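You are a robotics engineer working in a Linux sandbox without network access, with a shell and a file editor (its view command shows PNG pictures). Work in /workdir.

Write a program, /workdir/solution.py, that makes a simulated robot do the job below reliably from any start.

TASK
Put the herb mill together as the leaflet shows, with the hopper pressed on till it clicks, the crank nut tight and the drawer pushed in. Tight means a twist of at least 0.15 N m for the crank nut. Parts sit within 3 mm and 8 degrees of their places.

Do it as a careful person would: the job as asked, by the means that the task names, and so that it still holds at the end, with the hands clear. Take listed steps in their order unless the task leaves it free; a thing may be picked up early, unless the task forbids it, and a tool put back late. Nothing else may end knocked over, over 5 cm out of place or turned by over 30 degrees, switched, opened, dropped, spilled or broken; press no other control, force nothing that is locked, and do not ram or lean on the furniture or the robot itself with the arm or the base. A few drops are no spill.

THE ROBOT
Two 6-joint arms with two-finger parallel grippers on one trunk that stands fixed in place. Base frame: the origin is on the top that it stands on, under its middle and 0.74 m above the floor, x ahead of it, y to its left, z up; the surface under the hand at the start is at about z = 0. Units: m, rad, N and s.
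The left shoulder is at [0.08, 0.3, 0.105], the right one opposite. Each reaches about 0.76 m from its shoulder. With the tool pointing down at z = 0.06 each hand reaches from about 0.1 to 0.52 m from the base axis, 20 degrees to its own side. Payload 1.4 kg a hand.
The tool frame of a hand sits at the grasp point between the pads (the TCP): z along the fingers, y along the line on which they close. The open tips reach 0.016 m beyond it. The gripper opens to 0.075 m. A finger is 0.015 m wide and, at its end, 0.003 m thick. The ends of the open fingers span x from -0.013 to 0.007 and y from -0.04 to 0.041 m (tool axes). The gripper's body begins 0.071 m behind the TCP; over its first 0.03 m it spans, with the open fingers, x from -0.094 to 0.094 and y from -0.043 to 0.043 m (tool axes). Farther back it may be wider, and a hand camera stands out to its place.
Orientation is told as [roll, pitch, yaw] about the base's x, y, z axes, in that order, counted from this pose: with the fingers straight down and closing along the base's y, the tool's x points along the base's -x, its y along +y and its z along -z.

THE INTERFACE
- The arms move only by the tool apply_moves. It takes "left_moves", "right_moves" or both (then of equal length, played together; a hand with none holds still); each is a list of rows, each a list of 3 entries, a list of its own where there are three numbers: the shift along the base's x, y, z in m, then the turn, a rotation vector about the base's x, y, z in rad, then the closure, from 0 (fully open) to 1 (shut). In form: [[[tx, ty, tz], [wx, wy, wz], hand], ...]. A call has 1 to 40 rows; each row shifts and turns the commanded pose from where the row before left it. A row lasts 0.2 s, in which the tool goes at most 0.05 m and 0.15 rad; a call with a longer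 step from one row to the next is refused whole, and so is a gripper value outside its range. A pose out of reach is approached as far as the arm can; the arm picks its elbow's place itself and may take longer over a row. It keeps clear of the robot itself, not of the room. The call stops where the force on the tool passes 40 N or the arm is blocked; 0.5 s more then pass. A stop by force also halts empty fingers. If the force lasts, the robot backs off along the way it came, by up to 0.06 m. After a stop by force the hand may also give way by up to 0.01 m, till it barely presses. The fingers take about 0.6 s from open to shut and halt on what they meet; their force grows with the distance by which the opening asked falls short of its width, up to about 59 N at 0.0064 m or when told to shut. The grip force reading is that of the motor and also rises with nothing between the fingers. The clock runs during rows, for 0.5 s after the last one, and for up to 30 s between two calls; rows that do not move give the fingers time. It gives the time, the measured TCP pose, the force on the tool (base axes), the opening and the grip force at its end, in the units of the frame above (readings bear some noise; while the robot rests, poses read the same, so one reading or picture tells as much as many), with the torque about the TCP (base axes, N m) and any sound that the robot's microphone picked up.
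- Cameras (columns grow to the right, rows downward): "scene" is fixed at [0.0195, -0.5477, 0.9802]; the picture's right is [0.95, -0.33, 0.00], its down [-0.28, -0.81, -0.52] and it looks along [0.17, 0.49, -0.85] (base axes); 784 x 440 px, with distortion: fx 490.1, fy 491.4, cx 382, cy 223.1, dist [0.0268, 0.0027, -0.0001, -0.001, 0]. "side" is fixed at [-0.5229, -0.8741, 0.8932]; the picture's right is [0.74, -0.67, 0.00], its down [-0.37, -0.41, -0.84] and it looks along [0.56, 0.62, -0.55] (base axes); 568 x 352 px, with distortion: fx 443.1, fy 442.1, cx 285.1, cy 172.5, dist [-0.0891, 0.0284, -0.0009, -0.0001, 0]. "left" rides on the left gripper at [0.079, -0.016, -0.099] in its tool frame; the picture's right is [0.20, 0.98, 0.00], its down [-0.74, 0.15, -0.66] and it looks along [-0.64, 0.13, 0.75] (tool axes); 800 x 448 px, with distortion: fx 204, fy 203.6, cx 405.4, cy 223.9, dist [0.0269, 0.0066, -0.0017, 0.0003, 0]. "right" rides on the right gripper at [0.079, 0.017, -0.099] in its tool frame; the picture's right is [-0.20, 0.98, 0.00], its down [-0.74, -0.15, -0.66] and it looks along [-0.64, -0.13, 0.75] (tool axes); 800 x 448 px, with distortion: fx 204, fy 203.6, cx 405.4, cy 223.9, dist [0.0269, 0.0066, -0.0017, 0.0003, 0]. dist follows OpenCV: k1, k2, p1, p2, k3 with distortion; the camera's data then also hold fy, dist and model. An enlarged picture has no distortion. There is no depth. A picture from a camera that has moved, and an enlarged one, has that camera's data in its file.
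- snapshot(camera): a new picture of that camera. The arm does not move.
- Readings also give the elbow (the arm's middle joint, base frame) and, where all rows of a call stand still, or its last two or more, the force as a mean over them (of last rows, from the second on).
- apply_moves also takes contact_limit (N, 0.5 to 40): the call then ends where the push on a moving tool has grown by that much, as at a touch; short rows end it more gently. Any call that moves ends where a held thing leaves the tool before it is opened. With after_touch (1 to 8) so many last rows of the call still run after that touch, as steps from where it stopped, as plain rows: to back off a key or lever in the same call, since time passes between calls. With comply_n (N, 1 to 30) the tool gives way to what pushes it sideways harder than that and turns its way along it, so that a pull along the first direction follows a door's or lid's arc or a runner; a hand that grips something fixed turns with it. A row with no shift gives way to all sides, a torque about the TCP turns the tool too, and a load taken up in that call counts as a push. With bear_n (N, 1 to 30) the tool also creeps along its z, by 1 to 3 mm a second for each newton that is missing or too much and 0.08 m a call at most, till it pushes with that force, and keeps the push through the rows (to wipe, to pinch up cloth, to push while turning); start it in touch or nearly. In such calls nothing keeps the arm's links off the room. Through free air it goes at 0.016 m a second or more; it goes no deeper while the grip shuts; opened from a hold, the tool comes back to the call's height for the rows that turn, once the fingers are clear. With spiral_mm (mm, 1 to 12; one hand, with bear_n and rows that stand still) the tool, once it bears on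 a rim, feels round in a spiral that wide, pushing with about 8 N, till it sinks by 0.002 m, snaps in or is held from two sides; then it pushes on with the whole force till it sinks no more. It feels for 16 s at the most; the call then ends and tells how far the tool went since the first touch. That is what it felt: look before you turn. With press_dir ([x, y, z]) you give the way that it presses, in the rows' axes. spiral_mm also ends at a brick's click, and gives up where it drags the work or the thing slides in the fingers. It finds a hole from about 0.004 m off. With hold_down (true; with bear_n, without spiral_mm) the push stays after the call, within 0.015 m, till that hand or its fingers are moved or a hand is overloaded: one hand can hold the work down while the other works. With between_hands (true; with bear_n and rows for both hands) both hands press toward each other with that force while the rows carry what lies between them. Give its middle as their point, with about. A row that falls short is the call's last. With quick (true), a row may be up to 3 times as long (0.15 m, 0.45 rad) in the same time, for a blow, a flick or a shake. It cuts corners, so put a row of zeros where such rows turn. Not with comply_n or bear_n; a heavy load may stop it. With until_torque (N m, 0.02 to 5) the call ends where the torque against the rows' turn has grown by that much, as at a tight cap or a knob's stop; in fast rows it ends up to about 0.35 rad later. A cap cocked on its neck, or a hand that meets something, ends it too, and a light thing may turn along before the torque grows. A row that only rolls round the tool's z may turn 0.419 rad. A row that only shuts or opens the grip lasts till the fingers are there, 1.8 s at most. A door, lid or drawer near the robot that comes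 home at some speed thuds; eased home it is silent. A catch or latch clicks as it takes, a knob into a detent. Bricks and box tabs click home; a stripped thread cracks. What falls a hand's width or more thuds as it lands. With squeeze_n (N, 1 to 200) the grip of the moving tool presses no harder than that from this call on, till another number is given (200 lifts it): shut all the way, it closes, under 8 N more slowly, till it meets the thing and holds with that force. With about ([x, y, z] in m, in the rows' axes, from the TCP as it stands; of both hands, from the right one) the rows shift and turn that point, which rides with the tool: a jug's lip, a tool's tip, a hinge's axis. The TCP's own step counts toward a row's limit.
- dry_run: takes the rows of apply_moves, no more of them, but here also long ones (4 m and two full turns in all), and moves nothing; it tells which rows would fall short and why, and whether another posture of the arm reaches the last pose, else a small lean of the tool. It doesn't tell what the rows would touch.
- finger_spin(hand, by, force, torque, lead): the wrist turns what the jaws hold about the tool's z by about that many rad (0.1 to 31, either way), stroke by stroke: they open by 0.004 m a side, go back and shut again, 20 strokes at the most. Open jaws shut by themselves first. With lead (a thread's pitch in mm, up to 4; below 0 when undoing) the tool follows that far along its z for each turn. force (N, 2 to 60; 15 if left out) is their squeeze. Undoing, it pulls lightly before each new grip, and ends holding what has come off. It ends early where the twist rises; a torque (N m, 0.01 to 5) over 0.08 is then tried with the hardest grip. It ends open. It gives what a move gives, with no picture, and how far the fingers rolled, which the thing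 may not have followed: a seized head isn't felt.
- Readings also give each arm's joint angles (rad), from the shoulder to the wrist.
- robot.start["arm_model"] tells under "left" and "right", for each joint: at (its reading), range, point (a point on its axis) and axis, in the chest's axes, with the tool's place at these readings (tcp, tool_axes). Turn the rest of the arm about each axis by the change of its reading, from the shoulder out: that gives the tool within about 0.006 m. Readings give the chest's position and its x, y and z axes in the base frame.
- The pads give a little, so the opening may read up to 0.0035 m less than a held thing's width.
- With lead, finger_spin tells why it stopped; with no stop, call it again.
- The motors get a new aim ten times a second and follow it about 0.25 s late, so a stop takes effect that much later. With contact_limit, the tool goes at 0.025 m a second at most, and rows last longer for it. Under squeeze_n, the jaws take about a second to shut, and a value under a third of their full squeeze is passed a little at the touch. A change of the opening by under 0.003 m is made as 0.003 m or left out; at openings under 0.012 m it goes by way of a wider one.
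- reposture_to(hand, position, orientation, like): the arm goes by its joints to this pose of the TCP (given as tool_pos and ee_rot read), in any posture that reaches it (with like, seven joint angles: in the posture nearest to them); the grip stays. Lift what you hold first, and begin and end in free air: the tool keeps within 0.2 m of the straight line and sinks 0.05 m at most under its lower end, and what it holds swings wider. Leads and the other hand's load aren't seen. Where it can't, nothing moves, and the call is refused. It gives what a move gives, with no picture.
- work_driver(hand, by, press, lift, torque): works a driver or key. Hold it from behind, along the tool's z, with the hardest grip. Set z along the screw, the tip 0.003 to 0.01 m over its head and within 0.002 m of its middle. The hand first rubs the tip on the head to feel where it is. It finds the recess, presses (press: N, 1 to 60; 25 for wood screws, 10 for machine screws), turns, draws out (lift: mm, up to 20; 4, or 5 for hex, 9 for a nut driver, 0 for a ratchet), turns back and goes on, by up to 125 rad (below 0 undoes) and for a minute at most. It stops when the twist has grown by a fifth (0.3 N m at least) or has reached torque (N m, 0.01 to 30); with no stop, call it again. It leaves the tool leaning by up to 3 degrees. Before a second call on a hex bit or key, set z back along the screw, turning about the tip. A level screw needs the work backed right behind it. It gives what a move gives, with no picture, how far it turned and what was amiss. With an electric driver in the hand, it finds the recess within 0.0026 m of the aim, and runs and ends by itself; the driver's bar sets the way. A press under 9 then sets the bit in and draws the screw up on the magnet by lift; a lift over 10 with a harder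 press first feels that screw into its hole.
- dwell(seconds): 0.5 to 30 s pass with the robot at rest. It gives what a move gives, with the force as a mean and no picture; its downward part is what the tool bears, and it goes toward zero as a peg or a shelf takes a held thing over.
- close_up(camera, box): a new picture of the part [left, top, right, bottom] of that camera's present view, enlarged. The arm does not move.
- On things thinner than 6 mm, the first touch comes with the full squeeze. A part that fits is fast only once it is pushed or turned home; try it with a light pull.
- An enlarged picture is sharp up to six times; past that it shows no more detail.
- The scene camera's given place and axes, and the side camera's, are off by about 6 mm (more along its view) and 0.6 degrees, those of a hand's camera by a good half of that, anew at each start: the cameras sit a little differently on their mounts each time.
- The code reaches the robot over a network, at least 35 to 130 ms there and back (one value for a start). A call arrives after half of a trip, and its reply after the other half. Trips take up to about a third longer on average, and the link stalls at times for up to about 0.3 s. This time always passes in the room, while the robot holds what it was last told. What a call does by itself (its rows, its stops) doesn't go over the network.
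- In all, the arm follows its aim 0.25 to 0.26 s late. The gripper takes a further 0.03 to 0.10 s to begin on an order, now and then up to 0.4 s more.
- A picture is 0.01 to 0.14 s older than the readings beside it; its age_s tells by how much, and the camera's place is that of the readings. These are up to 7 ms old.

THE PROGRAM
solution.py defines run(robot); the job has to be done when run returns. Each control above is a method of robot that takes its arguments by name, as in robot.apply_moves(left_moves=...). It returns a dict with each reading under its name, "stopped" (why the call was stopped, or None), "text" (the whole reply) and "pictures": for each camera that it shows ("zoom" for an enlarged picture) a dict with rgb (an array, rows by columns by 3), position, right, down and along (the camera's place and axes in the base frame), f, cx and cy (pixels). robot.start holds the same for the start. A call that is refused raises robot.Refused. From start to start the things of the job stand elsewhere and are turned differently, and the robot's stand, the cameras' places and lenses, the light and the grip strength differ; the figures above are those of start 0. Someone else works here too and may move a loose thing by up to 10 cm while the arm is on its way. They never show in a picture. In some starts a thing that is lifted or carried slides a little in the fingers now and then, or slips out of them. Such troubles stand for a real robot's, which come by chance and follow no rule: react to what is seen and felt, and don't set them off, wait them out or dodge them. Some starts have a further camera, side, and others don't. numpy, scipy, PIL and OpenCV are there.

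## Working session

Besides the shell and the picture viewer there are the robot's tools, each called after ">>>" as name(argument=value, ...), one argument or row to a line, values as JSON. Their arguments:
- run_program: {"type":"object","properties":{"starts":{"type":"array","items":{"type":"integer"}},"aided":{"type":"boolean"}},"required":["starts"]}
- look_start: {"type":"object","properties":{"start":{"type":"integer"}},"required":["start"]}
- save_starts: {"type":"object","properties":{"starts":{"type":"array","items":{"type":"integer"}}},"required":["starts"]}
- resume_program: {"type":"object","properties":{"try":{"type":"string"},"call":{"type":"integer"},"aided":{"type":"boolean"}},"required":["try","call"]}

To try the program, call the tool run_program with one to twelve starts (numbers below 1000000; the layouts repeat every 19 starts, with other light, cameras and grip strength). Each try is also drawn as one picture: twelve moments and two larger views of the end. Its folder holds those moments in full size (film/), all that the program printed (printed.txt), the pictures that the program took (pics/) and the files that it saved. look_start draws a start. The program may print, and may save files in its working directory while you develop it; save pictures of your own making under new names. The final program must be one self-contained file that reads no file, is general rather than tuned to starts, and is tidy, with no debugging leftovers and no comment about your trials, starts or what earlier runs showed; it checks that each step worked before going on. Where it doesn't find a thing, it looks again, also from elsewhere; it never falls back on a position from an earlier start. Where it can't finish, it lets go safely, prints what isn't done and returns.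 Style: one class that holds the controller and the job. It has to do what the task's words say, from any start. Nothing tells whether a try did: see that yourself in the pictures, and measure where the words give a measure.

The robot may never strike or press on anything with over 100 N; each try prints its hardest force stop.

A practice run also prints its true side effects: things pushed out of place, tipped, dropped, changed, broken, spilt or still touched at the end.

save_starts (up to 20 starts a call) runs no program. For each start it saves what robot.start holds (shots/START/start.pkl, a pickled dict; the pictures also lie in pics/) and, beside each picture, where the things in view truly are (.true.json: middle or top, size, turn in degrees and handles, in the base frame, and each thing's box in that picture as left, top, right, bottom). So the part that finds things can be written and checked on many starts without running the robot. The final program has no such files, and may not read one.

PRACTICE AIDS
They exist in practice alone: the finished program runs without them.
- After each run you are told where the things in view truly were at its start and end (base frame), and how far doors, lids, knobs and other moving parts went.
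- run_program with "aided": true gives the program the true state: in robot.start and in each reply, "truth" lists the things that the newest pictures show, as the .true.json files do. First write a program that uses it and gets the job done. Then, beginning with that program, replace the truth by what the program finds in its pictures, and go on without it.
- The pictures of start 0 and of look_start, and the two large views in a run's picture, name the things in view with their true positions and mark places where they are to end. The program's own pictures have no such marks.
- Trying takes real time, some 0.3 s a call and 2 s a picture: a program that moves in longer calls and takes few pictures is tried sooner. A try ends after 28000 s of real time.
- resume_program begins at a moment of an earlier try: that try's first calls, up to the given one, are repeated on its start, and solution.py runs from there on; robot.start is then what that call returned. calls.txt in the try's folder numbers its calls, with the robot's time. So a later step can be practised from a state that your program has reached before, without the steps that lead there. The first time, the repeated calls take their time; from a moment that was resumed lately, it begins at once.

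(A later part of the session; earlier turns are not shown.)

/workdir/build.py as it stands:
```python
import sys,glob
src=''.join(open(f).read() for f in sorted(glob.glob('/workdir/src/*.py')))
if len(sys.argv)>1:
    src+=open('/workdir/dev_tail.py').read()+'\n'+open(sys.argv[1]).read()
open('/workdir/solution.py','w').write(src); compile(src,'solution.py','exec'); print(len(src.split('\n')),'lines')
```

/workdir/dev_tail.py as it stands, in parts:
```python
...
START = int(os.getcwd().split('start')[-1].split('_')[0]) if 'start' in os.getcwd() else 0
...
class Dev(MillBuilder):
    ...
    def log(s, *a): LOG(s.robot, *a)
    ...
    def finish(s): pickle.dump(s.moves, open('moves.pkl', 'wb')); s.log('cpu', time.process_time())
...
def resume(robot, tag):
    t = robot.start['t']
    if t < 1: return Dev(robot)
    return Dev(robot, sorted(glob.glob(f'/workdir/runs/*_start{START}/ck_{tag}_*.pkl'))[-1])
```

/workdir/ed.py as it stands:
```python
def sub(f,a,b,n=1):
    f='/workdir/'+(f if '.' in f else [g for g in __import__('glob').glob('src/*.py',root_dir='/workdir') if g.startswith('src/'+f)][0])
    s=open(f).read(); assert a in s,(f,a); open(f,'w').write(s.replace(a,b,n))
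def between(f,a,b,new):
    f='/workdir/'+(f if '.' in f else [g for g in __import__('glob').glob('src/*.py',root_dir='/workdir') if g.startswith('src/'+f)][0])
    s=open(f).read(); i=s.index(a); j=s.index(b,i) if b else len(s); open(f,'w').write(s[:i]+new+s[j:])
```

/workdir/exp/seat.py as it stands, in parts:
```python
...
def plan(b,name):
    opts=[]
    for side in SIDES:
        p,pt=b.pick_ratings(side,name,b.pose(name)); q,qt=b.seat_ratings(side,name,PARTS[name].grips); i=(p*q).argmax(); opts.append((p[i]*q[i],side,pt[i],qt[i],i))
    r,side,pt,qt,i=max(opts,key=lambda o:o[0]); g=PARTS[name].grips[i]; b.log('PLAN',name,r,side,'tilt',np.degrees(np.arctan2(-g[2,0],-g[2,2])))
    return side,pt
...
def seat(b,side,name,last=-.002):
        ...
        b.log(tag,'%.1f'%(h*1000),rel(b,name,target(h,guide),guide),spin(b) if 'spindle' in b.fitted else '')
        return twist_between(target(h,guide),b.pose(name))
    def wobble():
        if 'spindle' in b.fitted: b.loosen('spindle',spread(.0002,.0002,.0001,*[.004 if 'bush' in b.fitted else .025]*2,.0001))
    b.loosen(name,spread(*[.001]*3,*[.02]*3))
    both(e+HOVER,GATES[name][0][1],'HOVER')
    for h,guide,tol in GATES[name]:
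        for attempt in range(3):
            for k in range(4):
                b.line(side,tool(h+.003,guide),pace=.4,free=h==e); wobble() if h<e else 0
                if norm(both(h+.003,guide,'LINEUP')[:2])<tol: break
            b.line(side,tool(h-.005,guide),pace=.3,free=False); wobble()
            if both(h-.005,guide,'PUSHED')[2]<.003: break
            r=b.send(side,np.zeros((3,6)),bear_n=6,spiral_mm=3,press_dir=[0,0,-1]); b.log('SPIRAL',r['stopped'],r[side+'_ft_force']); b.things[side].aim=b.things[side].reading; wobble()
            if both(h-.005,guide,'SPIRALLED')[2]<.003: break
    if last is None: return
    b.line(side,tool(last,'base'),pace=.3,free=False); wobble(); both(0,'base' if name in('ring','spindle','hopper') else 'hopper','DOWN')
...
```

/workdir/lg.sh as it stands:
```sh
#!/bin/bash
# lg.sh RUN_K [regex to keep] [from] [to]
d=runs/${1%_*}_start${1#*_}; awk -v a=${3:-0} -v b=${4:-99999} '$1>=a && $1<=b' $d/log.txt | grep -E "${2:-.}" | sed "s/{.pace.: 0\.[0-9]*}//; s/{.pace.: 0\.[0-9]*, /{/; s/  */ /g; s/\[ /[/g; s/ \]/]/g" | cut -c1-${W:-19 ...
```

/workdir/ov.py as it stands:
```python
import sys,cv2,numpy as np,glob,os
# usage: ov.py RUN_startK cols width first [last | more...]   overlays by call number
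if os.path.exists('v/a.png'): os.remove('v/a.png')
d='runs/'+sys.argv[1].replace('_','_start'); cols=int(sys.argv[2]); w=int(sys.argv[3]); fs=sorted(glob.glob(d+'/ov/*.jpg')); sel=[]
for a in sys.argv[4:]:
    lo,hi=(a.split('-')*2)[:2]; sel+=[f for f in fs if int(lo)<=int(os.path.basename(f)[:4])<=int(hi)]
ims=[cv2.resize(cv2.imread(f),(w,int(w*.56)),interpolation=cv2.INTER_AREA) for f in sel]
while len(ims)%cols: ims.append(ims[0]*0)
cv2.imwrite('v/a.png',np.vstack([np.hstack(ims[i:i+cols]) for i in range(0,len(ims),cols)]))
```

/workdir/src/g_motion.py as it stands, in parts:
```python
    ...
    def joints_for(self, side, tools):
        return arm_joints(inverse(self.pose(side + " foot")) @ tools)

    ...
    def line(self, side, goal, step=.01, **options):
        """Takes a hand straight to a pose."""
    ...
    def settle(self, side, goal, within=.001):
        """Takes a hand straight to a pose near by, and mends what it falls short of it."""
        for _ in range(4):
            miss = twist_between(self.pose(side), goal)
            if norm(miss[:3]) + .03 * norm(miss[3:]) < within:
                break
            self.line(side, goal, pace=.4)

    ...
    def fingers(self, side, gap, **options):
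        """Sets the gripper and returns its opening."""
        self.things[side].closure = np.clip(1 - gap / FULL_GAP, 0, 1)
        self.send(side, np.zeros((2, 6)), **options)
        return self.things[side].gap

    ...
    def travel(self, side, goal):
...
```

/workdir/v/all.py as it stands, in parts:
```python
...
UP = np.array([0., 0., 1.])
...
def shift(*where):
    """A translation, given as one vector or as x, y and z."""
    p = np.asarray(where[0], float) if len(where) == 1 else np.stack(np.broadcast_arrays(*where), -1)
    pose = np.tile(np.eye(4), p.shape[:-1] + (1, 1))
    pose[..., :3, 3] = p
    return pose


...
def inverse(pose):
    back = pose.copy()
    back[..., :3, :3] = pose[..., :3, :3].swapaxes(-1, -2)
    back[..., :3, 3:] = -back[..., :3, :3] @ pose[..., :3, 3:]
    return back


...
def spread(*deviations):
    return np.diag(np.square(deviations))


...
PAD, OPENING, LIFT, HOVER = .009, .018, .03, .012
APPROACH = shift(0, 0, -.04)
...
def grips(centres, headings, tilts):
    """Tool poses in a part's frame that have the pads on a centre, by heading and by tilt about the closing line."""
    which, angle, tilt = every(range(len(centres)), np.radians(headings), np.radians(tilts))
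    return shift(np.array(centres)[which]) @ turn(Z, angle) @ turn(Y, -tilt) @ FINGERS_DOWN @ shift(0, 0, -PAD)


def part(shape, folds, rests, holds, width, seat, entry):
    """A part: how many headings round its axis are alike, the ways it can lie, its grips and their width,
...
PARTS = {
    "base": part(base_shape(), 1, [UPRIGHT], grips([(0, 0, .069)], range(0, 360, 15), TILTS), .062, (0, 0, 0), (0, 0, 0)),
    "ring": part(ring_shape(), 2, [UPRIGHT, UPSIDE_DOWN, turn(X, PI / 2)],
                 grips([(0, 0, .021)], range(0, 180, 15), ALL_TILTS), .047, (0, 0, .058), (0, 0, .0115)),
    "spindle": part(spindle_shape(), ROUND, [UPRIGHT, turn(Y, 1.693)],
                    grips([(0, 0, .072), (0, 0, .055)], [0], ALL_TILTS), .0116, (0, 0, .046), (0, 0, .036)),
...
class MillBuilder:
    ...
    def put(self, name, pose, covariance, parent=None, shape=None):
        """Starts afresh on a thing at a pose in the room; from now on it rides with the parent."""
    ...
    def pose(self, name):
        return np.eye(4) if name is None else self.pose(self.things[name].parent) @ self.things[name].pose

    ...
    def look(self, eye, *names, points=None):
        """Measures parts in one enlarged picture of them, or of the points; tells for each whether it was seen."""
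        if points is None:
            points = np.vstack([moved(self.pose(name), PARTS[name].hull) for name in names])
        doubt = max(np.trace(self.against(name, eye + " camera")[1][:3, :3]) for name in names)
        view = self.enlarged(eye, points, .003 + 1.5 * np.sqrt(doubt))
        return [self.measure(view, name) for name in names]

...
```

>>> resume_program(
  try="014_start0",
  call=108,
  aided=true,
)

```text
start 0: the program crashed; ended at 253 s after 38 calls; force stops 0; side effects: none; picture: runs/020_start0/film.png
truly, at the start (base frame, m): mill base middle [0.356, -0.025, 0.035], turned -60.0 degrees; ring burr middle [0.2, 0.041, 0.012], turned -126.0 degrees; burr spindle middle [0.13, 0.167, 0.056], turned 5.0 degrees; bearing bush middle [0.327, -0.212, 0.018], turned -63.0 degrees; hopper lid middle [0.378, -0.376, 0.019], turned 75.0 degrees; mill crank middle [0.145, -0.132, 0.017], turned 58.0 degrees; mill drawer middle [0.37, 0.364, 0.027], turned 150.0 degrees; mill hopper middle [0.253, 0.221, 0.038], turned -71.0 degrees; crank nut middle [0.293, -0.415, 0.015], turned -161.0 degrees; parts board middle [0.316, 0.277, 0.009], turned -90.0 degrees; parts board middle [0.318, -0.303, 0.004], turned -90.0 degrees; leaflet middle [0.578, -0.012, 0.133], turned -90.0 degrees
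truly, at the end (base frame, m): mill base middle [0.356, -0.025, 0.035], turned -60.0 degrees; ring burr middle [0.367, -0.02, 0.07], turned 120.0 degrees; burr spindle middle [0.358, 0.099, 0.01], turned -121.0 degrees; bearing bush middle [0.327, -0.212, 0.018], turned -63.0 degrees; hopper lid middle [0.378, -0.376, 0.019], turned 75.0 degrees; mill crank middle [0.145, -0.132, 0.017], turned 58.0 degrees; mill drawer middle [0.37, 0.364, 0.027], turned 150.0 degrees; mill hopper middle [0.253, 0.221, 0.038], turned -71.0 degrees; crank nut middle [0.293, -0.415, 0.015], turned -161.0 degrees; leaflet middle [0.578, -0.012, 0.133], turned -90.0 degrees; parts board middle [0.316, 0.277, 0.009], turned -90.0 degrees; parts board middle [0.318, -0.303, 0.004], turned -90.0 degrees
Traceback (most recent call last):
  File "solution.py", line 1635, in run
    seat(b,side,name)
    ~~~~^^^^^^^^^^^^^
  File "solution.py", line 1617, in seat
    b.line(side,tool(h+.003,guide),pace=.4,free=h==e); wobble() if h<e else 0
    ~~~~~~^^^^^^^^^^^^^^^^^^^^^^^^^^^^^^^^^^^^^^^^^^^
  File "solution.py", line 1082, in line
    return self.drive(side, path, **options)
           ~~~~~~~~~~^^^^^^^^^^^^^^^^^^^^^^^
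  File "solution.py", line 1547, in drive
    try: return super().drive(side, path, *a, **k)
                ~~~~~~~~~~~~~^^^^^^^^^^^^^^^^^^^^^
  File "solution.py", line 1068, in drive
    raise Setback(f"the {side} arm was {reply['stopped']}")
<run_path>.Setback: the right arm was stopped in row 8 (right hand): the held thing left the tool; the commanded pose is now the measured one
```

```bash
cd /workdir; W=230 ./lg.sh 020_0 . 118; python3 ov.py 020_0 3 560 119-150
```

```text
 119 209.6 drive right by [0. -0. 30.] to [132. 157.8 109.9] err [0.4 -1. -1.7 -7. -0.7 -3.] dq [0.1 1.1 0.5 5.2 3.7 -0.3] F [-0.7 -0.5 -4.3] 
 120 209.6 match right spindle score 0.26 sur 3 n 242 d [-1.5 -0.4 -0.7 15.5 15.2 -0.7] sd [1.1 1.1 1. 30.1 30.2 30.1] px/mm 3.7
 120 209.6 gap 6.1000000000000005 [0.5 -3.7 29.5] tilt 1/1 yaw -0/2.0
 120 209.6 SEAT [1.]
 121 214.9 drive right by [233.1 -182.5 65.] to [364. -25.9 174.] err [-19.3 12.6 -4.2 36.5 68.8 64.5] dq [19.3 -3. 4.5 21.6 -77.1 38.9] F [-6.4 -2.5 -1.4] 
 122 218.0 drive left by [152. -179.5 -120.7] to [405.4 119.5 141.1] err [0.4 0.1 -0.6 2.3 -0.9 1.] dq [-0.5 1.5 0.6 -1.8 -2.9 -0.1] F [-4.9 2.7 -1.8] 
 122 218.0 watcher True
 123 218.0 match right base score 0.45 sur 4 n 77 d [3.1 -2.8 1.3 -1.8 -7.3 -12.3] sd [2.4 2.3 2.7 6.4 7.1 6.6] px/mm 2.9
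 123 218.0 match right ring score 0.83 sur 15 n 213 d [0.6 -1.7 -0.4 -8. -5. 9.1] sd [1. 0.4 0.8 7.6 7.3 9.4] px/mm 3.2
 123 218.0 match right spindle score 0.34 sur 11 n 234 d [0. 2.7 2.1 27.2 11.8 -1.5] sd [1.2 1.1 1. 22.6 23.1 36.1] px/mm 3.4
 124 218.0 match left base score 0.52 sur 1 n 161 d [-0.1 -0.8 0.5 6.2 -2.1 -1.9] sd [2.8 2.3 2.8 6.1 8.2 6.7] px/mm 2.2
 124 218.0 match left ring score 0.87 sur 1 n 173 d [-0.7 0.8 1. 5.7 6.5 1.8] sd [0.7 0.9 0.8 6.5 6.5 8.3] px/mm 2.3
 124 218.0 match left spindle score 0.21 sur 10 n 249 d [3. -1.1 -2.2 -2.7 8.2 -0.7] sd [1. 1. 0.8 10.7 11. 36.3] px/mm 3.6
 124 218.0 HOVER 48.0 off [-29.4 21.2 -1.9 61.1 84.5 70.4] sd [0.9 0.7 0.6 10.3 10.7 36.1] 
 125 220.5 drive right by [22.3 -16.5 -6.7] to [363.7 -26.9 163.6] err [-19.7 20.2 4.8 81.8 61.3 75.4] dq [23. -8.1 0.6 -7.6 -97.3 60.4] F [-6.3 3.7 5.2] {'free': np.True_}
 126 220.5 match right base score 0.50 sur 4 n 73 d [-1.1 1. -1.1 -1.1 -2.6 0.4] sd [1.3 1.1 1.3 4.2 4.2 4.5] px/mm 3.0
 126 220.5 match right ring score 0.83 sur 4 n 245 d [-0.3 -0.8 0.5 -2.7 2.9 3.5] sd [0.6 0.4 0.4 5.4 5.4 7.6] px/mm 3.5
 126 220.5 match right spindle score 0.32 sur 1 n 238 d [-0.8 -0.6 0.2 2.9 0.3 -0.1] sd [0.6 0.6 0.3 9.5 10.4 36.] px/mm 3.4
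 127 220.5 match left base score 0.51 sur 1 n 158 d [0. 0.3 -0.3 5.5 0.1 -0.8] sd [0.7 0.9 0.7 3.3 3.6 3.9] px/mm 2.5
 127 220.5 match left ring score 0.84 sur 1 n 163 d [-0.4 0.8 0.6 4.1 6.6 1.9] sd [0.5 0.7 0.5 5.1 5.2 7.2] px/mm 2.6
 127 220.5 match left spindle score 0.16 sur 4 n 246 d [1.3 1. -0.4 -1.1 1.9 -1.3] sd [0.8 0.9 0.7 8.9 9.6 36.2] px/mm 4.1
 127 220.5 LINEUP 39.0 off [-24.7 25.8 7.1 83.3 58.8 72.4] sd [0.7 0.6 0.4 8.5 9.3 36.1] 
 128 222.9 drive right by [19.6 -19.3 -6.6] to [364. -26.6 163.6] err [-18.6 18.9 5.5 83. 59. 70.7] dq [19.4 -10.3 1. -8. -96.1 60.4] F [-7.6 3.7 4.1] {'free': np.True_}
 129 222.9 match right base score 0.50 sur 1 n 73 d [-0.1 -0.2 -0.1 -1.4 -4.1 -3.1] sd [0.7 0.5 0.6 3. 2.9 3.2] px/mm 3.1
 129 222.9 match right ring score 0.84 sur 4 n 235 d [-0. -0.7 0.2 -3.2 -1.2 4.5] sd [0.5 0.3 0.3 4.3 4.4 6.6] px/mm 3.5
 129 222.9 match right spindle score 0.31 sur 1 n 240 d [-0.8 -0.6 0.1 0.9 2. 0.] sd [0.5 0.5 0.2 8. 8.9 35.9] px/mm 3.5
 130 222.9 match left base score 0.53 sur 1 n 160 d [0.4 -0.4 -0.7 3.8 0. -0.7] sd [0.6 0.7 0.6 2.9 3.1 3.3] px/mm 2.5
 130 222.9 match left ring score 0.85 sur 0 n 163 d [-0.4 0.7 0.5 2.4 3.4 0.3] sd [0.4 0.6 0.5 4.4 4.4 6.5] px/mm 2.6
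 130 222.9 match left spindle score 0.18 sur 14 n 255 d [1.4 0.6 -0.6 -11.4 21.2 -1.5] sd [0.7 0.8 0.6 7.8 8.5 36.1] px/mm 4.1
 130 222.9 LINEUP 39.0 off [-24.5 25.7 7.1 83.9 59.5 72.] sd [0.6 0.5 0.4 7.4 8.2 36.] 
 131 224.8 drive right by [19.4 -19.2 -6.5] to [364.1 -26.5 163.7] err [-17.8 18. 5.4 83.5 60.2 70.3] dq [14.8 -10. 1. -7.7 -100.3 59.3] F [-7.6 5.6 6.2] {'free': np.True_}
 132 224.8 match right base score 0.48 sur 2 n 75 d [0.2 -0.6 0.2 -1.3 -3.5 -3.8] sd [0.7 0.5 0.6 2.7 2.6 3.] px/mm 3.1
 132 224.8 match right ring score 0.83 sur 5 n 231 d [-0.2 -0.9 0.3 -4. -1.3 6.3] sd [0.5 0.3 0.3 3.8 3.8 5.9] px/mm 3.6
 132 224.8 match right spindle score 0.32 sur 2 n 241 d [-0.8 -0.3 0. 2.2 3.2 0.7] sd [0.5 0.4 0.2 7. 7.9 35.9] px/mm 3.5
 133 224.8 match left base score 0.53 sur 0 n 164 d [0.1 0.1 -0.2 3.4 0.4 -0.] sd [0.7 0.7 0.7 2.7 2.9 3.1] px/mm 2.5
 133 224.8 match left ring score 0.86 sur 0 n 158 d [-0.4 0.7 0.6 1.5 4.2 0.6] sd [0.4 0.6 0.5 3.9 4. 6.] px/mm 2.7
 133 224.8 match left spindle score 0.13 sur 5 n 239 d [1. 0.8 -0.2 -2.3 4.5 -0.9] sd [0.7 0.7 0.5 7. 7.7 36.1] px/mm 4.2
 133 224.8 LINEUP 39.0 off [-24.1 25.2 7.1 84.4 61. 71.2] sd [0.6 0.4 0.3 6.7 7.4 36.] 
 134 226.6 drive right by [18.9 -18.7 -6.5] to [364.1 -26.5 163.8] err [-17.3 17.8 5.4 84.3 63.4 69.8] dq [12.1 -8. -1.8 -5. -103.5 60.5] F [-9.5 4.4 6.] {'free': np.True_}
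 135 226.6 match right base score 0.48 sur 2 n 76 d [-0.2 -0.6 -0. -1.9 -1.3 -3.9] sd [0.6 0.5 0.6 2.5 2.5 2.8] px/mm 3.1
 135 226.6 match right ring score 0.83 sur 4 n 236 d [-0.1 -0.7 0.1 -3.8 -1.3 5.9] sd [0.4 0.3 0.3 3.4 3.4 5.4] px/mm 3.5
 135 226.6 match right spindle score 0.30 sur 3 n 253 d [-0.8 -0.3 -0. -1.1 4.8 2.2] sd [0.4 0.4 0.2 6.3 7.1 35.9] px/mm 3.5
 136 226.6 match left base score 0.51 sur 0 n 160 d [0.3 -0.2 -0.4 2.1 -0.3 -0.2] sd [0.6 0.7 0.6 2.5 2.7 2.8] px/mm 2.5
 136 226.6 match left ring score 0.87 sur 0 n 159 d [-0.6 1.1 0.7 3.1 3.7 0.2] sd [0.4 0.6 0.4 3.6 3.6 5.6] px/mm 2.7
 136 226.6 match left spindle score 0.15 sur 2 n 236 d [-0.2 0. 0.1 -6.6 12.5 0.9] sd [0.6 0.7 0.5 6.5 7.1 36.1] px/mm 4.2
 136 226.6 LINEUP 39.0 off [-23.5 25. 6.9 84.7 63.2 71.8] sd [0.5 0.4 0.3 6.2 6.9 36.] 
 137 229.1 drive right by [18. -18.4 -14.3] to [364. -26.5 155.8] err [-10.4 23.6 11.7 108.1 36.5 74.] dq [9.7 5.1 -11.4 -44.5 -107.5 58.7] F [-8.9 7.2 6.5] {'free': False}
 138 229.1 match right base score 0.45 sur 1 n 136 d [0.1 -0.8 -0.8 -2.8 -0.4 -4.2] sd [1.1 1.1 1.3 3.5 3.6 3.6] px/mm 3.1
 138 229.1 match right ring score 0.79 sur 3 n 323 d [-0.4 -0.6 0.4 -1. 5.5 1.8] sd [0.4 0.3 0.3 3.3 3.4 5.2] px/mm 3.5
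 138 229.1 match right spindle score 0.28 sur 2 n 252 d [0.1 -0.4 0.2 -4.3 -7.4 -1.2] sd [0.4 0.3 0.1 5.4 7. 35.9] px/mm 3.0
 139 229.1 match left base score 0.52 sur 1 n 152 d [-0.1 0.3 -0.4 4.8 -0.3 -0.4] sd [0.5 0.6 0.5 2.3 2.4 2.6] px/mm 2.7
 139 229.1 match left ring score 0.71 sur 2 n 158 d [-0.7 1.7 0.9 9.8 -2.3 -0.5] sd [0.3 0.5 0.4 3.3 3.4 5.2] px/mm 2.9
 139 229.1 match left spindle score 0.17 sur 0 n 259 d [0.2 -0.3 -0.1 -1.6 2.7 0.2] sd [0.6 0.6 0.5 5.9 7.3 36.] px/mm 4.1
 139 229.1 PUSHED 31.0 off [-14.8 32.8 14.1 109.5 31.9 75.2] sd [0.5 0.4 0.3 5.6 7. 36.] 
 140 246.3 REPLY ['the right tool went since the first touch: [0.001, 0.0054, -0.0022]']
 140 246.3 SPIRAL None [-5.1, 4.5, 4.5]
 141 246.3 match right base score 0.43 sur 3 n 146 d [-0.1 0.5 -1.9 -0.2 2.2 -1.8] sd [1.5 1.6 1.9 4.8 4.7 4.8] px/mm 3.2
 141 246.3 match right ring score 0.77 sur 3 n 327 d [-1.6 -0.6 0.8 -1.6 2.4 2.] sd [0.5 0.3 0.3 3.4 3.4 5.1] px/mm 3.6
 141 246.3 match right spindle score 0.25 sur 1 n 253 d [-0.2 -0.4 -0. 0.9 -1.4 -0.5] sd [0.4 0.3 0.1 5.3 7.8 35.6] px/mm 2.7
 142 246.3 match left base score 0.54 sur 0 n 149 d [0.3 0.2 -0.1 2.7 -0.6 0.1] sd [0.5 0.6 0.5 2.2 2.4 2.5] px/mm 2.7
 142 246.3 match left ring score 0.47 sur 2 n 136 d [-0.4 1.5 1. 0.2 3.9 0.2] sd [0.3 0.5 0.4 3. 3.1 5.] px/mm 2.9
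 142 246.3 match left spindle score 0.16 sur 3 n 264 d [1. 0.4 -0.3 1.8 -1.4 -0.9] sd [0.6 0.6 0.4 6.1 8.3 35.8] px/mm 4.0
 142 246.3 SPIRALLED 31.0 off [-6. 41.4 13.5 151.8 -71.7 43.5] sd [0.6 0.4 0.3 5.8 8.2 35.7] 
 143 249.4 drive right by [11.1 -29.6 -3.6] to [364.2 -26.5 163.7] err [17.3 15.5 -3.1 63.3 -30.3 -21.1] dq [-2.4 62.2 8.6 -136.2 3.5 32.2] F [-11.6 11.2 5.] {'free': np.True_}
 144 249.4 match right base score 0.42 sur 10 n 84 d [0.8 -4.3 -1.4 -6.9 1.5 -12.5] sd [1.5 1.5 1.8 4.5 4.7 4.7] px/mm 3.0
 144 249.4 match right ring score 0.86 sur 4 n 240 d [-0.8 -0.8 0.5 0.1 7.5 4.9] sd [0.5 0.3 0.4 3.5 3.3 5.2] px/mm 3.5
 144 249.4 match right spindle score 0.20 sur 6 n 281 d [0.2 -0.6 -0.2 -11.5 -10.1 -0.9] sd [0.4 0.3 0.1 4.7 6.3 36.] px/mm 2.6
 145 249.4 match left base score 0.53 sur 1 n 147 d [0.5 -0.6 -0.8 3.3 1. 0.8] sd [0.4 0.5 0.4 2. 2.1 2.3] px/mm 2.5
 145 249.4 match left ring score 0.62 sur 2 n 168 d [-0.2 0.8 0.8 3.5 4.1 0.2] sd [0.3 0.4 0.3 2.9 2.9 4.8] px/mm 2.7
 145 249.4 match left spindle score 0.22 sur 2 n 287 d [0.7 0.4 -0. 2. -1.4 -0.8] sd [0.6 0.5 0.4 5.6 6.9 36.2] px/mm 3.1
 145 249.4 LINEUP 39.0 off [17.4 24.5 -0.1 68.6 -33.1 -10.7] sd [0.6 0.4 0.3 5.4 6.7 36.1] 
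 146 252.6 REPLY ['stopped in row 8 (right hand): the held thing left the tool; the commanded pose is now the measured one']
 146 252.6 drive right by [-14.8 -19.3 0.7] to [364.1 -26.8 163.7] err [35. -74.2 -24.7 -290.8 -84.7 -158.4] dq [-89.8 18.2 28.8 57.3 214.2 -191.1] F [-0.2 -0.5 -1.] {'free': np.True_}
 146 252.6 cpu 5.548937202
```

View /workdir/v/a.png

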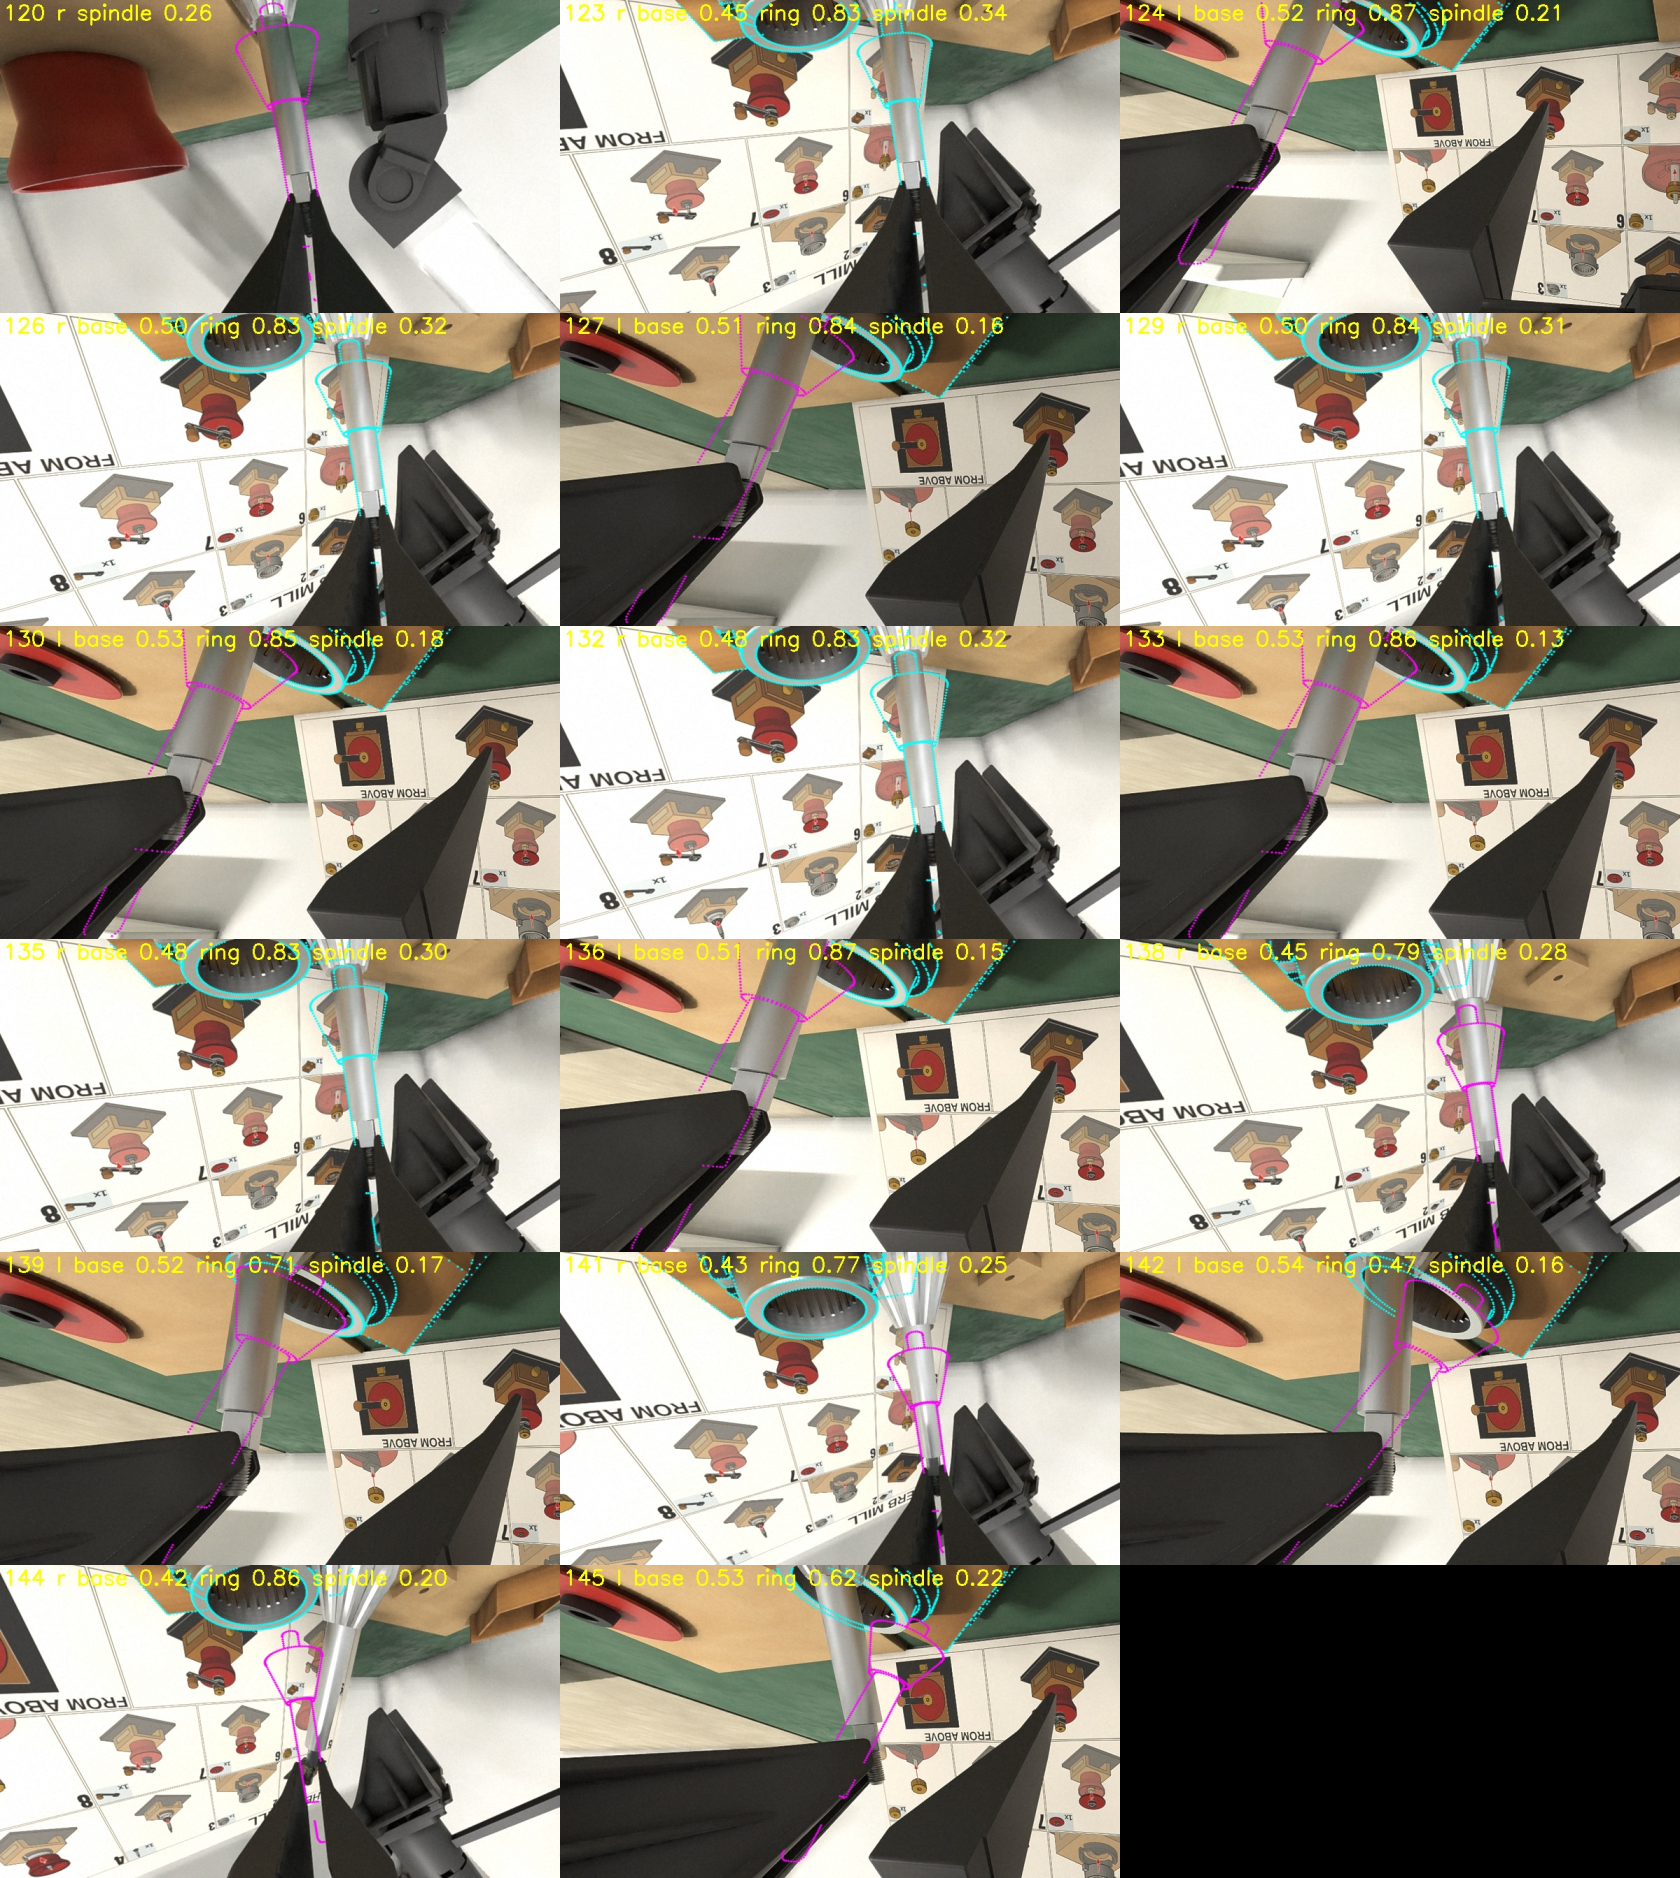

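```bash
cd /workdir; cat > exp/r5.py <<'E'
def run(robot):
    b=resume(robot,'ring' if START==0 else 'found'); name='spindle'
    def st(tag): r=b.robot.last; b.log('ST',tag,'gap %.1f force %.1f'%(r[side+'_finger_gap']*1000,r[side+'_finger_force']))
    try:
        side,pt=plan(b,name); part=PARTS[name]; grip=inverse(b.pose(name))@pt
        b.fingers(side,part.width+OPENING); b.travel(side,b.joints_for(side,pt@APPROACH))
        for k in range(8):
            deep=shift(0,0,.009*(k%2))
            for share,within in ((.4,.005),(.07,.003),(0,.0015))[2*(k>0):]:
                if not b.look(side,name)[0]: return
                b.settle(side,b.pose(name)@grip@deep@shift(share*APPROACH[:3,3]),within)
            b.fingers(side,0); st('shut deep %d'%(k%2)); T=b.pose(side)
            b.put(name,b.pose(name),spread(*[.001]*3,*[.03]*3),side)
            b.line(side,shift(.03*UP)@T,pace=.4,free=False); st('lift'); b.look(side,name)
            for d in (1,-1): b.line(side,shift(.02*d,0,.03)@T,pace=.6,free=False); st('side')
            b.line(side,shift(.02*UP)@T,pace=.6,free=False); b.look(side,name)
            b.line(side,T,pace=.3,free=False); b.line(side,T,pace=.3,free=False); st('down')
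            b.fingers(side,part.width+OPENING); b.put(name,b.pose(name),spread(*[.002]*3,*[.03]*3))
    finally: b.finish()
E
cat exp/seat.py exp/r5.py > exp/e3.py; python3 build.py exp/e3.py
```

```text
1649 lines
```

>>> resume_program(
  try="014_start0",
  call=108,
)

```text
start 0: the program ran to its end; ended at 218 s after 20 calls; force stops 0; side effects: none; picture: runs/021_start0/film.png
truly, at the start (base frame, m): mill base middle [0.356, -0.025, 0.035], turned -60.0 degrees; ring burr middle [0.2, 0.041, 0.012], turned -126.0 degrees; burr spindle middle [0.13, 0.167, 0.056], turned 5.0 degrees; bearing bush middle [0.327, -0.212, 0.018], turned -63.0 degrees; hopper lid middle [0.378, -0.376, 0.019], turned 75.0 degrees; mill crank middle [0.145, -0.132, 0.017], turned 58.0 degrees; mill drawer middle [0.37, 0.364, 0.027], turned 150.0 degrees; mill hopper middle [0.253, 0.221, 0.038], turned -71.0 degrees; crank nut middle [0.293, -0.415, 0.015], turned -161.0 degrees; parts board middle [0.316, 0.277, 0.009], turned -90.0 degrees; parts board middle [0.318, -0.303, 0.004], turned -90.0 degrees; leaflet middle [0.578, -0.012, 0.133], turned -90.0 degrees
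truly, at the end (base frame, m): mill base middle [0.356, -0.025, 0.035], turned -60.0 degrees; ring burr middle [0.366, -0.019, 0.07], turned 120.0 degrees; burr spindle middle [0.135, 0.117, 0.016], turned 9.0 degrees; bearing bush middle [0.327, -0.212, 0.018], turned -63.0 degrees; hopper lid middle [0.378, -0.376, 0.019], turned 75.0 degrees; mill crank middle [0.145, -0.132, 0.017], turned 58.0 degrees; mill drawer middle [0.37, 0.364, 0.027], turned 150.0 degrees; mill hopper middle [0.253, 0.221, 0.038], turned -71.0 degrees; crank nut middle [0.293, -0.415, 0.015], turned -161.0 degrees; parts board middle [0.316, 0.277, 0.009], turned -90.0 degrees
```

```bash
cd /workdir; W=150 ./lg.sh 021_0 'ST |match|REPLY|drive right by .-?0. -?0. 30' 
```

```text
 112 202.0 match right spindle score 0.60 sur 3 n 331 d [-0.2 -2.7 -2.4 -4.6 -10.5 2.3] sd [3.1 2.8 3.4 10. 8.8 8.5] px/mm 3.4
 114 203.5 match right spindle score 0.58 sur 1 n 329 d [-1. 0. -0.2 2. -2.6 2.1] sd [1.4 1.5 1.8 7. 5.1 7.6] px/mm 3.6
 116 204.8 match right spindle score 0.58 sur 1 n 327 d [0.7 -0.3 -0.5 1.5 -4.9 -0.5] sd [1.1 1.1 1.3 6. 4.3 7.5] px/mm 3.7
 118 207.2 ST shut deep 0 gap 11.0 force 58.9
 119 209.3 ST lift gap 6.1 force 58.8
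 120 209.3 match right spindle score 0.25 sur 1 n 234 d [0.7 -0.2 0.3 9.2 -21.5 0.4] sd [1.1 1.1 1. 30.1 30.2 30.1] px/mm 3.7
 121 210.9 ST side gap 6.1 force 59.2
 122 212.8 ST side gap 6.1 force 59.3
 124 214.2 match right spindle score 0.25 sur 0 n 232 d [0.2 -0.3 0.1 10.1 -11.6 -0.2] sd [1.1 1.1 1. 30.1 30.2 30.1] px/mm 3.7
 126 217.1 ST down gap 6.1 force 59.2
 128 218.3 match right spindle score 0.16 sur 8 n 285 d [-6.7 3.5 -2.3 -7.8 -50.2 7.2] sd [3.9 3.4 3.4 30.9 30.6 31.1] px/mm 3.3
```

>>> resume_program(
  try="013_start5",
  call=62,
)

```text
start 5: the program ran to its end; ended at 252 s after 110 calls; force stops 0; side effects: none; picture: runs/022_start5/film.png
truly, at the start (base frame, m): mill base middle [0.307, 0.004, 0.035], turned 94.0 degrees; ring burr middle [0.503, 0.291, 0.02], turned -15.0 degrees; burr spindle middle [0.376, 0.155, 0.064], turned -49.0 degrees; bearing bush middle [0.535, -0.29, 0.01], turned 85.0 degrees; hopper lid middle [0.359, -0.237, 0.019], turned 11.0 degrees; mill crank middle [0.215, -0.291, 0.025], turned -25.0 degrees; mill drawer middle [0.303, 0.323, 0.027], turned -157.0 degrees; mill hopper middle [0.562, 0.38, 0.036], turned 91.0 degrees; crank nut middle [0.194, -0.19, 0.015], turned -97.0 degrees; parts board middle [0.375, 0.285, 0.009], turned -94.0 degrees; parts board middle [0.332, -0.293, 0.004], turned -94.0 degrees; leaflet middle [0.614, -0.023, 0.133], turned -94.0 degrees
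truly, at the end (base frame, m): mill base middle [0.307, 0.004, 0.035], turned 94.0 degrees; ring burr middle [0.503, 0.291, 0.02], turned -15.0 degrees; burr spindle middle [0.326, 0.17, 0.065], turned -52.0 degrees; bearing bush middle [0.535, -0.29, 0.01], turned 85.0 degrees; hopper lid middle [0.359, -0.237, 0.019], turned 11.0 degrees; mill crank middle [0.215, -0.291, 0.025], turned -25.0 degrees; mill drawer middle [0.303, 0.323, 0.027], turned -157.0 degrees; mill hopper middle [0.562, 0.38, 0.036], turned 91.0 degrees; crank nut middle [0.194, -0.19, 0.015], turned -97.0 degrees; parts board middle [0.375, 0.285, 0.009], turned -94.0 degrees; parts board middle [0.332, -0.293, 0.004], turned -94.0 degrees; leaflet middle [0.614, -0.023, 0.133], turned -94.0 degrees
```

```bash
cd /workdir; W=150 ./lg.sh 022_5 'PLAN|ST |REPLY|drive right by .-?0. -?0. 30' 
```

```text
 62 0.0 PLAN spindle 0.9977018040554335 left tilt 22.500000000000007
 71 139.4 ST shut deep 0 gap 11.1 force 51.7
 72 141.6 ST lift gap 11.1 force 52.3
 74 143.2 ST side gap 11.1 force 51.5
 75 145.2 ST side gap 11.1 force 51.9
 79 149.0 ST down gap 11.1 force 52.1
 83 152.7 ST shut deep 1 gap 10.9 force 52.1
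 84 154.7 ST lift gap 10.9 force 52.4
 86 156.4 ST side gap 10.9 force 51.8
 87 158.4 ST side gap 10.9 force 51.8
 91 162.4 ST down gap 10.9 force 52.6
 97 168.6 ST shut deep 0 gap 11.1 force 52.3
 98 170.6 ST lift gap 11.1 force 51.2
 100 172.1 ST side gap 11.1 force 52.0
 101 174.1 ST side gap 11.1 force 52.3
 105 177.7 ST down gap 11.1 force 51.8
 110 182.4 ST shut deep 1 gap 10.9 force 51.7
 111 184.4 ST lift gap 10.9 force 52.0
 113 186.1 ST side gap 10.9 force 52.1
 114 188.0 ST side gap 10.9 force 51.7
 118 191.9 ST down gap 10.9 force 51.7
 122 195.7 ST shut deep 0 gap 11.1 force 51.6
 123 197.8 ST lift gap 11.1 force 51.6
 125 199.4 ST side gap 11.1 force 52.5
 126 201.4 ST side gap 11.1 force 52.0
 130 205.4 ST down gap 11.1 force 52.4
 137 212.3 ST shut deep 1 gap 10.9 force 52.0
 138 214.3 ST lift gap 10.9 force 51.7
 140 215.9 ST side gap 10.9 force 52.2
 141 217.8 ST side gap 10.9 force 52.6
 145 222.0 ST down gap 10.9 force 51.7
 151 228.3 ST shut deep 0 gap 11.1 force 52.1
 152 230.2 ST lift gap 11.1 force 52.1
 154 231.8 ST side gap 11.1 force 51.8
 155 233.7 ST side gap 10.9 force 51.7
 159 237.5 ST down gap 11.1 force 51.8
 163 241.1 ST shut deep 1 gap 10.9 force 52.2
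 164 243.0 ST lift gap 10.9 force 51.7
 166 244.5 ST side gap 10.9 force 52.0
 167 246.5 ST side gap 10.9 force 51.8
 171 250.3 ST down gap 10.9 force 52.1
```

```bash
cd /workdir; python3 - <<'E'
from ed import *
sub('exp/r5.py',"        side,pt=plan(b,name);","        PARTS[name].grips=grips([(0,0,.072)],[0],[22.5] if START==0 else [60]); side,pt=plan(b,name);")
sub('exp/r5.py','range(8)','range(4)')
E
cat exp/seat.py exp/r5.py > exp/e3.py; python3 build.py exp/e3.py
```

```text
1649 lines
```

>>> resume_program(
  try="013_start5",
  call=62,
)

```text
start 5: the program ran to its end; ended at 199 s after 61 calls; force stops 0; side effects: none; picture: runs/023_start5/film.png
truly, at the start (base frame, m): mill base middle [0.307, 0.004, 0.035], turned 94.0 degrees; ring burr middle [0.503, 0.291, 0.02], turned -15.0 degrees; burr spindle middle [0.376, 0.155, 0.064], turned -49.0 degrees; bearing bush middle [0.535, -0.29, 0.01], turned 85.0 degrees; hopper lid middle [0.359, -0.237, 0.019], turned 11.0 degrees; mill crank middle [0.215, -0.291, 0.025], turned -25.0 degrees; mill drawer middle [0.303, 0.323, 0.027], turned -157.0 degrees; mill hopper middle [0.562, 0.38, 0.036], turned 91.0 degrees; crank nut middle [0.194, -0.19, 0.015], turned -97.0 degrees; parts board middle [0.375, 0.285, 0.009], turned -94.0 degrees; parts board middle [0.332, -0.293, 0.004], turned -94.0 degrees; leaflet middle [0.614, -0.023, 0.133], turned -94.0 degrees
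truly, at the end (base frame, m): mill base middle [0.307, 0.004, 0.035], turned 94.0 degrees; ring burr middle [0.503, 0.291, 0.02], turned -15.0 degrees; burr spindle middle [0.375, 0.159, 0.064], turned -48.0 degrees; bearing bush middle [0.535, -0.29, 0.01], turned 85.0 degrees; hopper lid middle [0.359, -0.237, 0.019], turned 11.0 degrees; mill crank middle [0.215, -0.291, 0.025], turned -25.0 degrees; mill drawer middle [0.303, 0.323, 0.027], turned -157.0 degrees; mill hopper middle [0.562, 0.38, 0.036], turned 91.0 degrees; crank nut middle [0.194, -0.19, 0.015], turned -97.0 degrees; parts board middle [0.375, 0.285, 0.009], turned -94.0 degrees; parts board middle [0.332, -0.293, 0.004], turned -94.0 degrees; leaflet middle [0.614, -0.023, 0.133], turned -94.0 degrees
```

>>> resume_program(
  try="014_start0",
  call=108,
)

```text
start 0: the program ran to its end; ended at 263 s after 59 calls; force stops 0; side effects: none; picture: runs/024_start0/film.png
truly, at the start (base frame, m): mill base middle [0.356, -0.025, 0.035], turned -60.0 degrees; ring burr middle [0.2, 0.041, 0.012], turned -126.0 degrees; burr spindle middle [0.13, 0.167, 0.056], turned 5.0 degrees; bearing bush middle [0.327, -0.212, 0.018], turned -63.0 degrees; hopper lid middle [0.378, -0.376, 0.019], turned 75.0 degrees; mill crank middle [0.145, -0.132, 0.017], turned 58.0 degrees; mill drawer middle [0.37, 0.364, 0.027], turned 150.0 degrees; mill hopper middle [0.253, 0.221, 0.038], turned -71.0 degrees; crank nut middle [0.293, -0.415, 0.015], turned -161.0 degrees; parts board middle [0.316, 0.277, 0.009], turned -90.0 degrees; parts board middle [0.318, -0.303, 0.004], turned -90.0 degrees; leaflet middle [0.578, -0.012, 0.133], turned -90.0 degrees
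truly, at the end (base frame, m): mill base middle [0.356, -0.025, 0.035], turned -60.0 degrees; ring burr middle [0.366, -0.019, 0.07], turned 120.0 degrees; burr spindle middle [0.129, 0.158, 0.056], turned 5.0 degrees; bearing bush middle [0.327, -0.212, 0.018], turned -63.0 degrees; hopper lid middle [0.378, -0.376, 0.019], turned 75.0 degrees; mill crank middle [0.145, -0.132, 0.017], turned 58.0 degrees; mill drawer middle [0.37, 0.364, 0.027], turned 150.0 degrees; mill hopper middle [0.253, 0.221, 0.038], turned -71.0 degrees; crank nut middle [0.293, -0.415, 0.015], turned -161.0 degrees; parts board middle [0.316, 0.277, 0.009], turned -90.0 degrees; leaflet middle [0.578, -0.012, 0.133], turned -90.0 degrees
```

```bash
cd /workdir; for r in 023_5 024_0; do W=150 ./lg.sh $r 'PLAN|ST (shut|lift|down)|REPLY'; done
```

```text
 62 0.0 PLAN spindle 0.9915232352135417 left tilt 60.00000000000001
 72 140.6 ST shut deep 0 gap 11.1 force 52.4
 73 142.6 ST lift gap 11.1 force 51.5
 80 150.7 ST down gap 11.1 force 52.3
 87 157.2 ST shut deep 1 gap 11.3 force 52.4
 88 159.2 ST lift gap 11.3 force 51.8
 95 167.3 ST down gap 11.3 force 51.6
 99 171.0 ST shut deep 0 gap 10.9 force 52.2
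 100 173.2 ST lift gap 10.9 force 51.9
 107 180.7 ST down gap 10.9 force 52.2
 114 187.1 ST shut deep 1 gap 11.1 force 51.9
 115 189.3 ST lift gap 11.1 force 52.3
 122 197.4 ST down gap 11.1 force 51.9
 108 0.0 PLAN spindle 0.9201693711123415 right tilt 22.500000000000007
 118 206.2 ST shut deep 0 gap 11.4 force 58.9
 119 208.2 ST lift gap 11.4 force 59.1
 126 215.8 ST down gap 11.4 force 59.2
 130 219.5 ST shut deep 1 gap 11.0 force 58.8
 131 221.5 ST lift gap 11.0 force 59.0
 138 229.8 ST down gap 11.0 force 58.9
 145 236.3 ST shut deep 0 gap 11.4 force 59.3
 146 238.3 ST lift gap 11.4 force 58.8
 153 246.5 ST down gap 11.4 force 58.9
 158 251.4 ST shut deep 1 gap 11.0 force 59.4
 159 253.4 ST lift gap 11.0 force 59.0
 166 261.8 ST down gap 11.0 force 59.4
```

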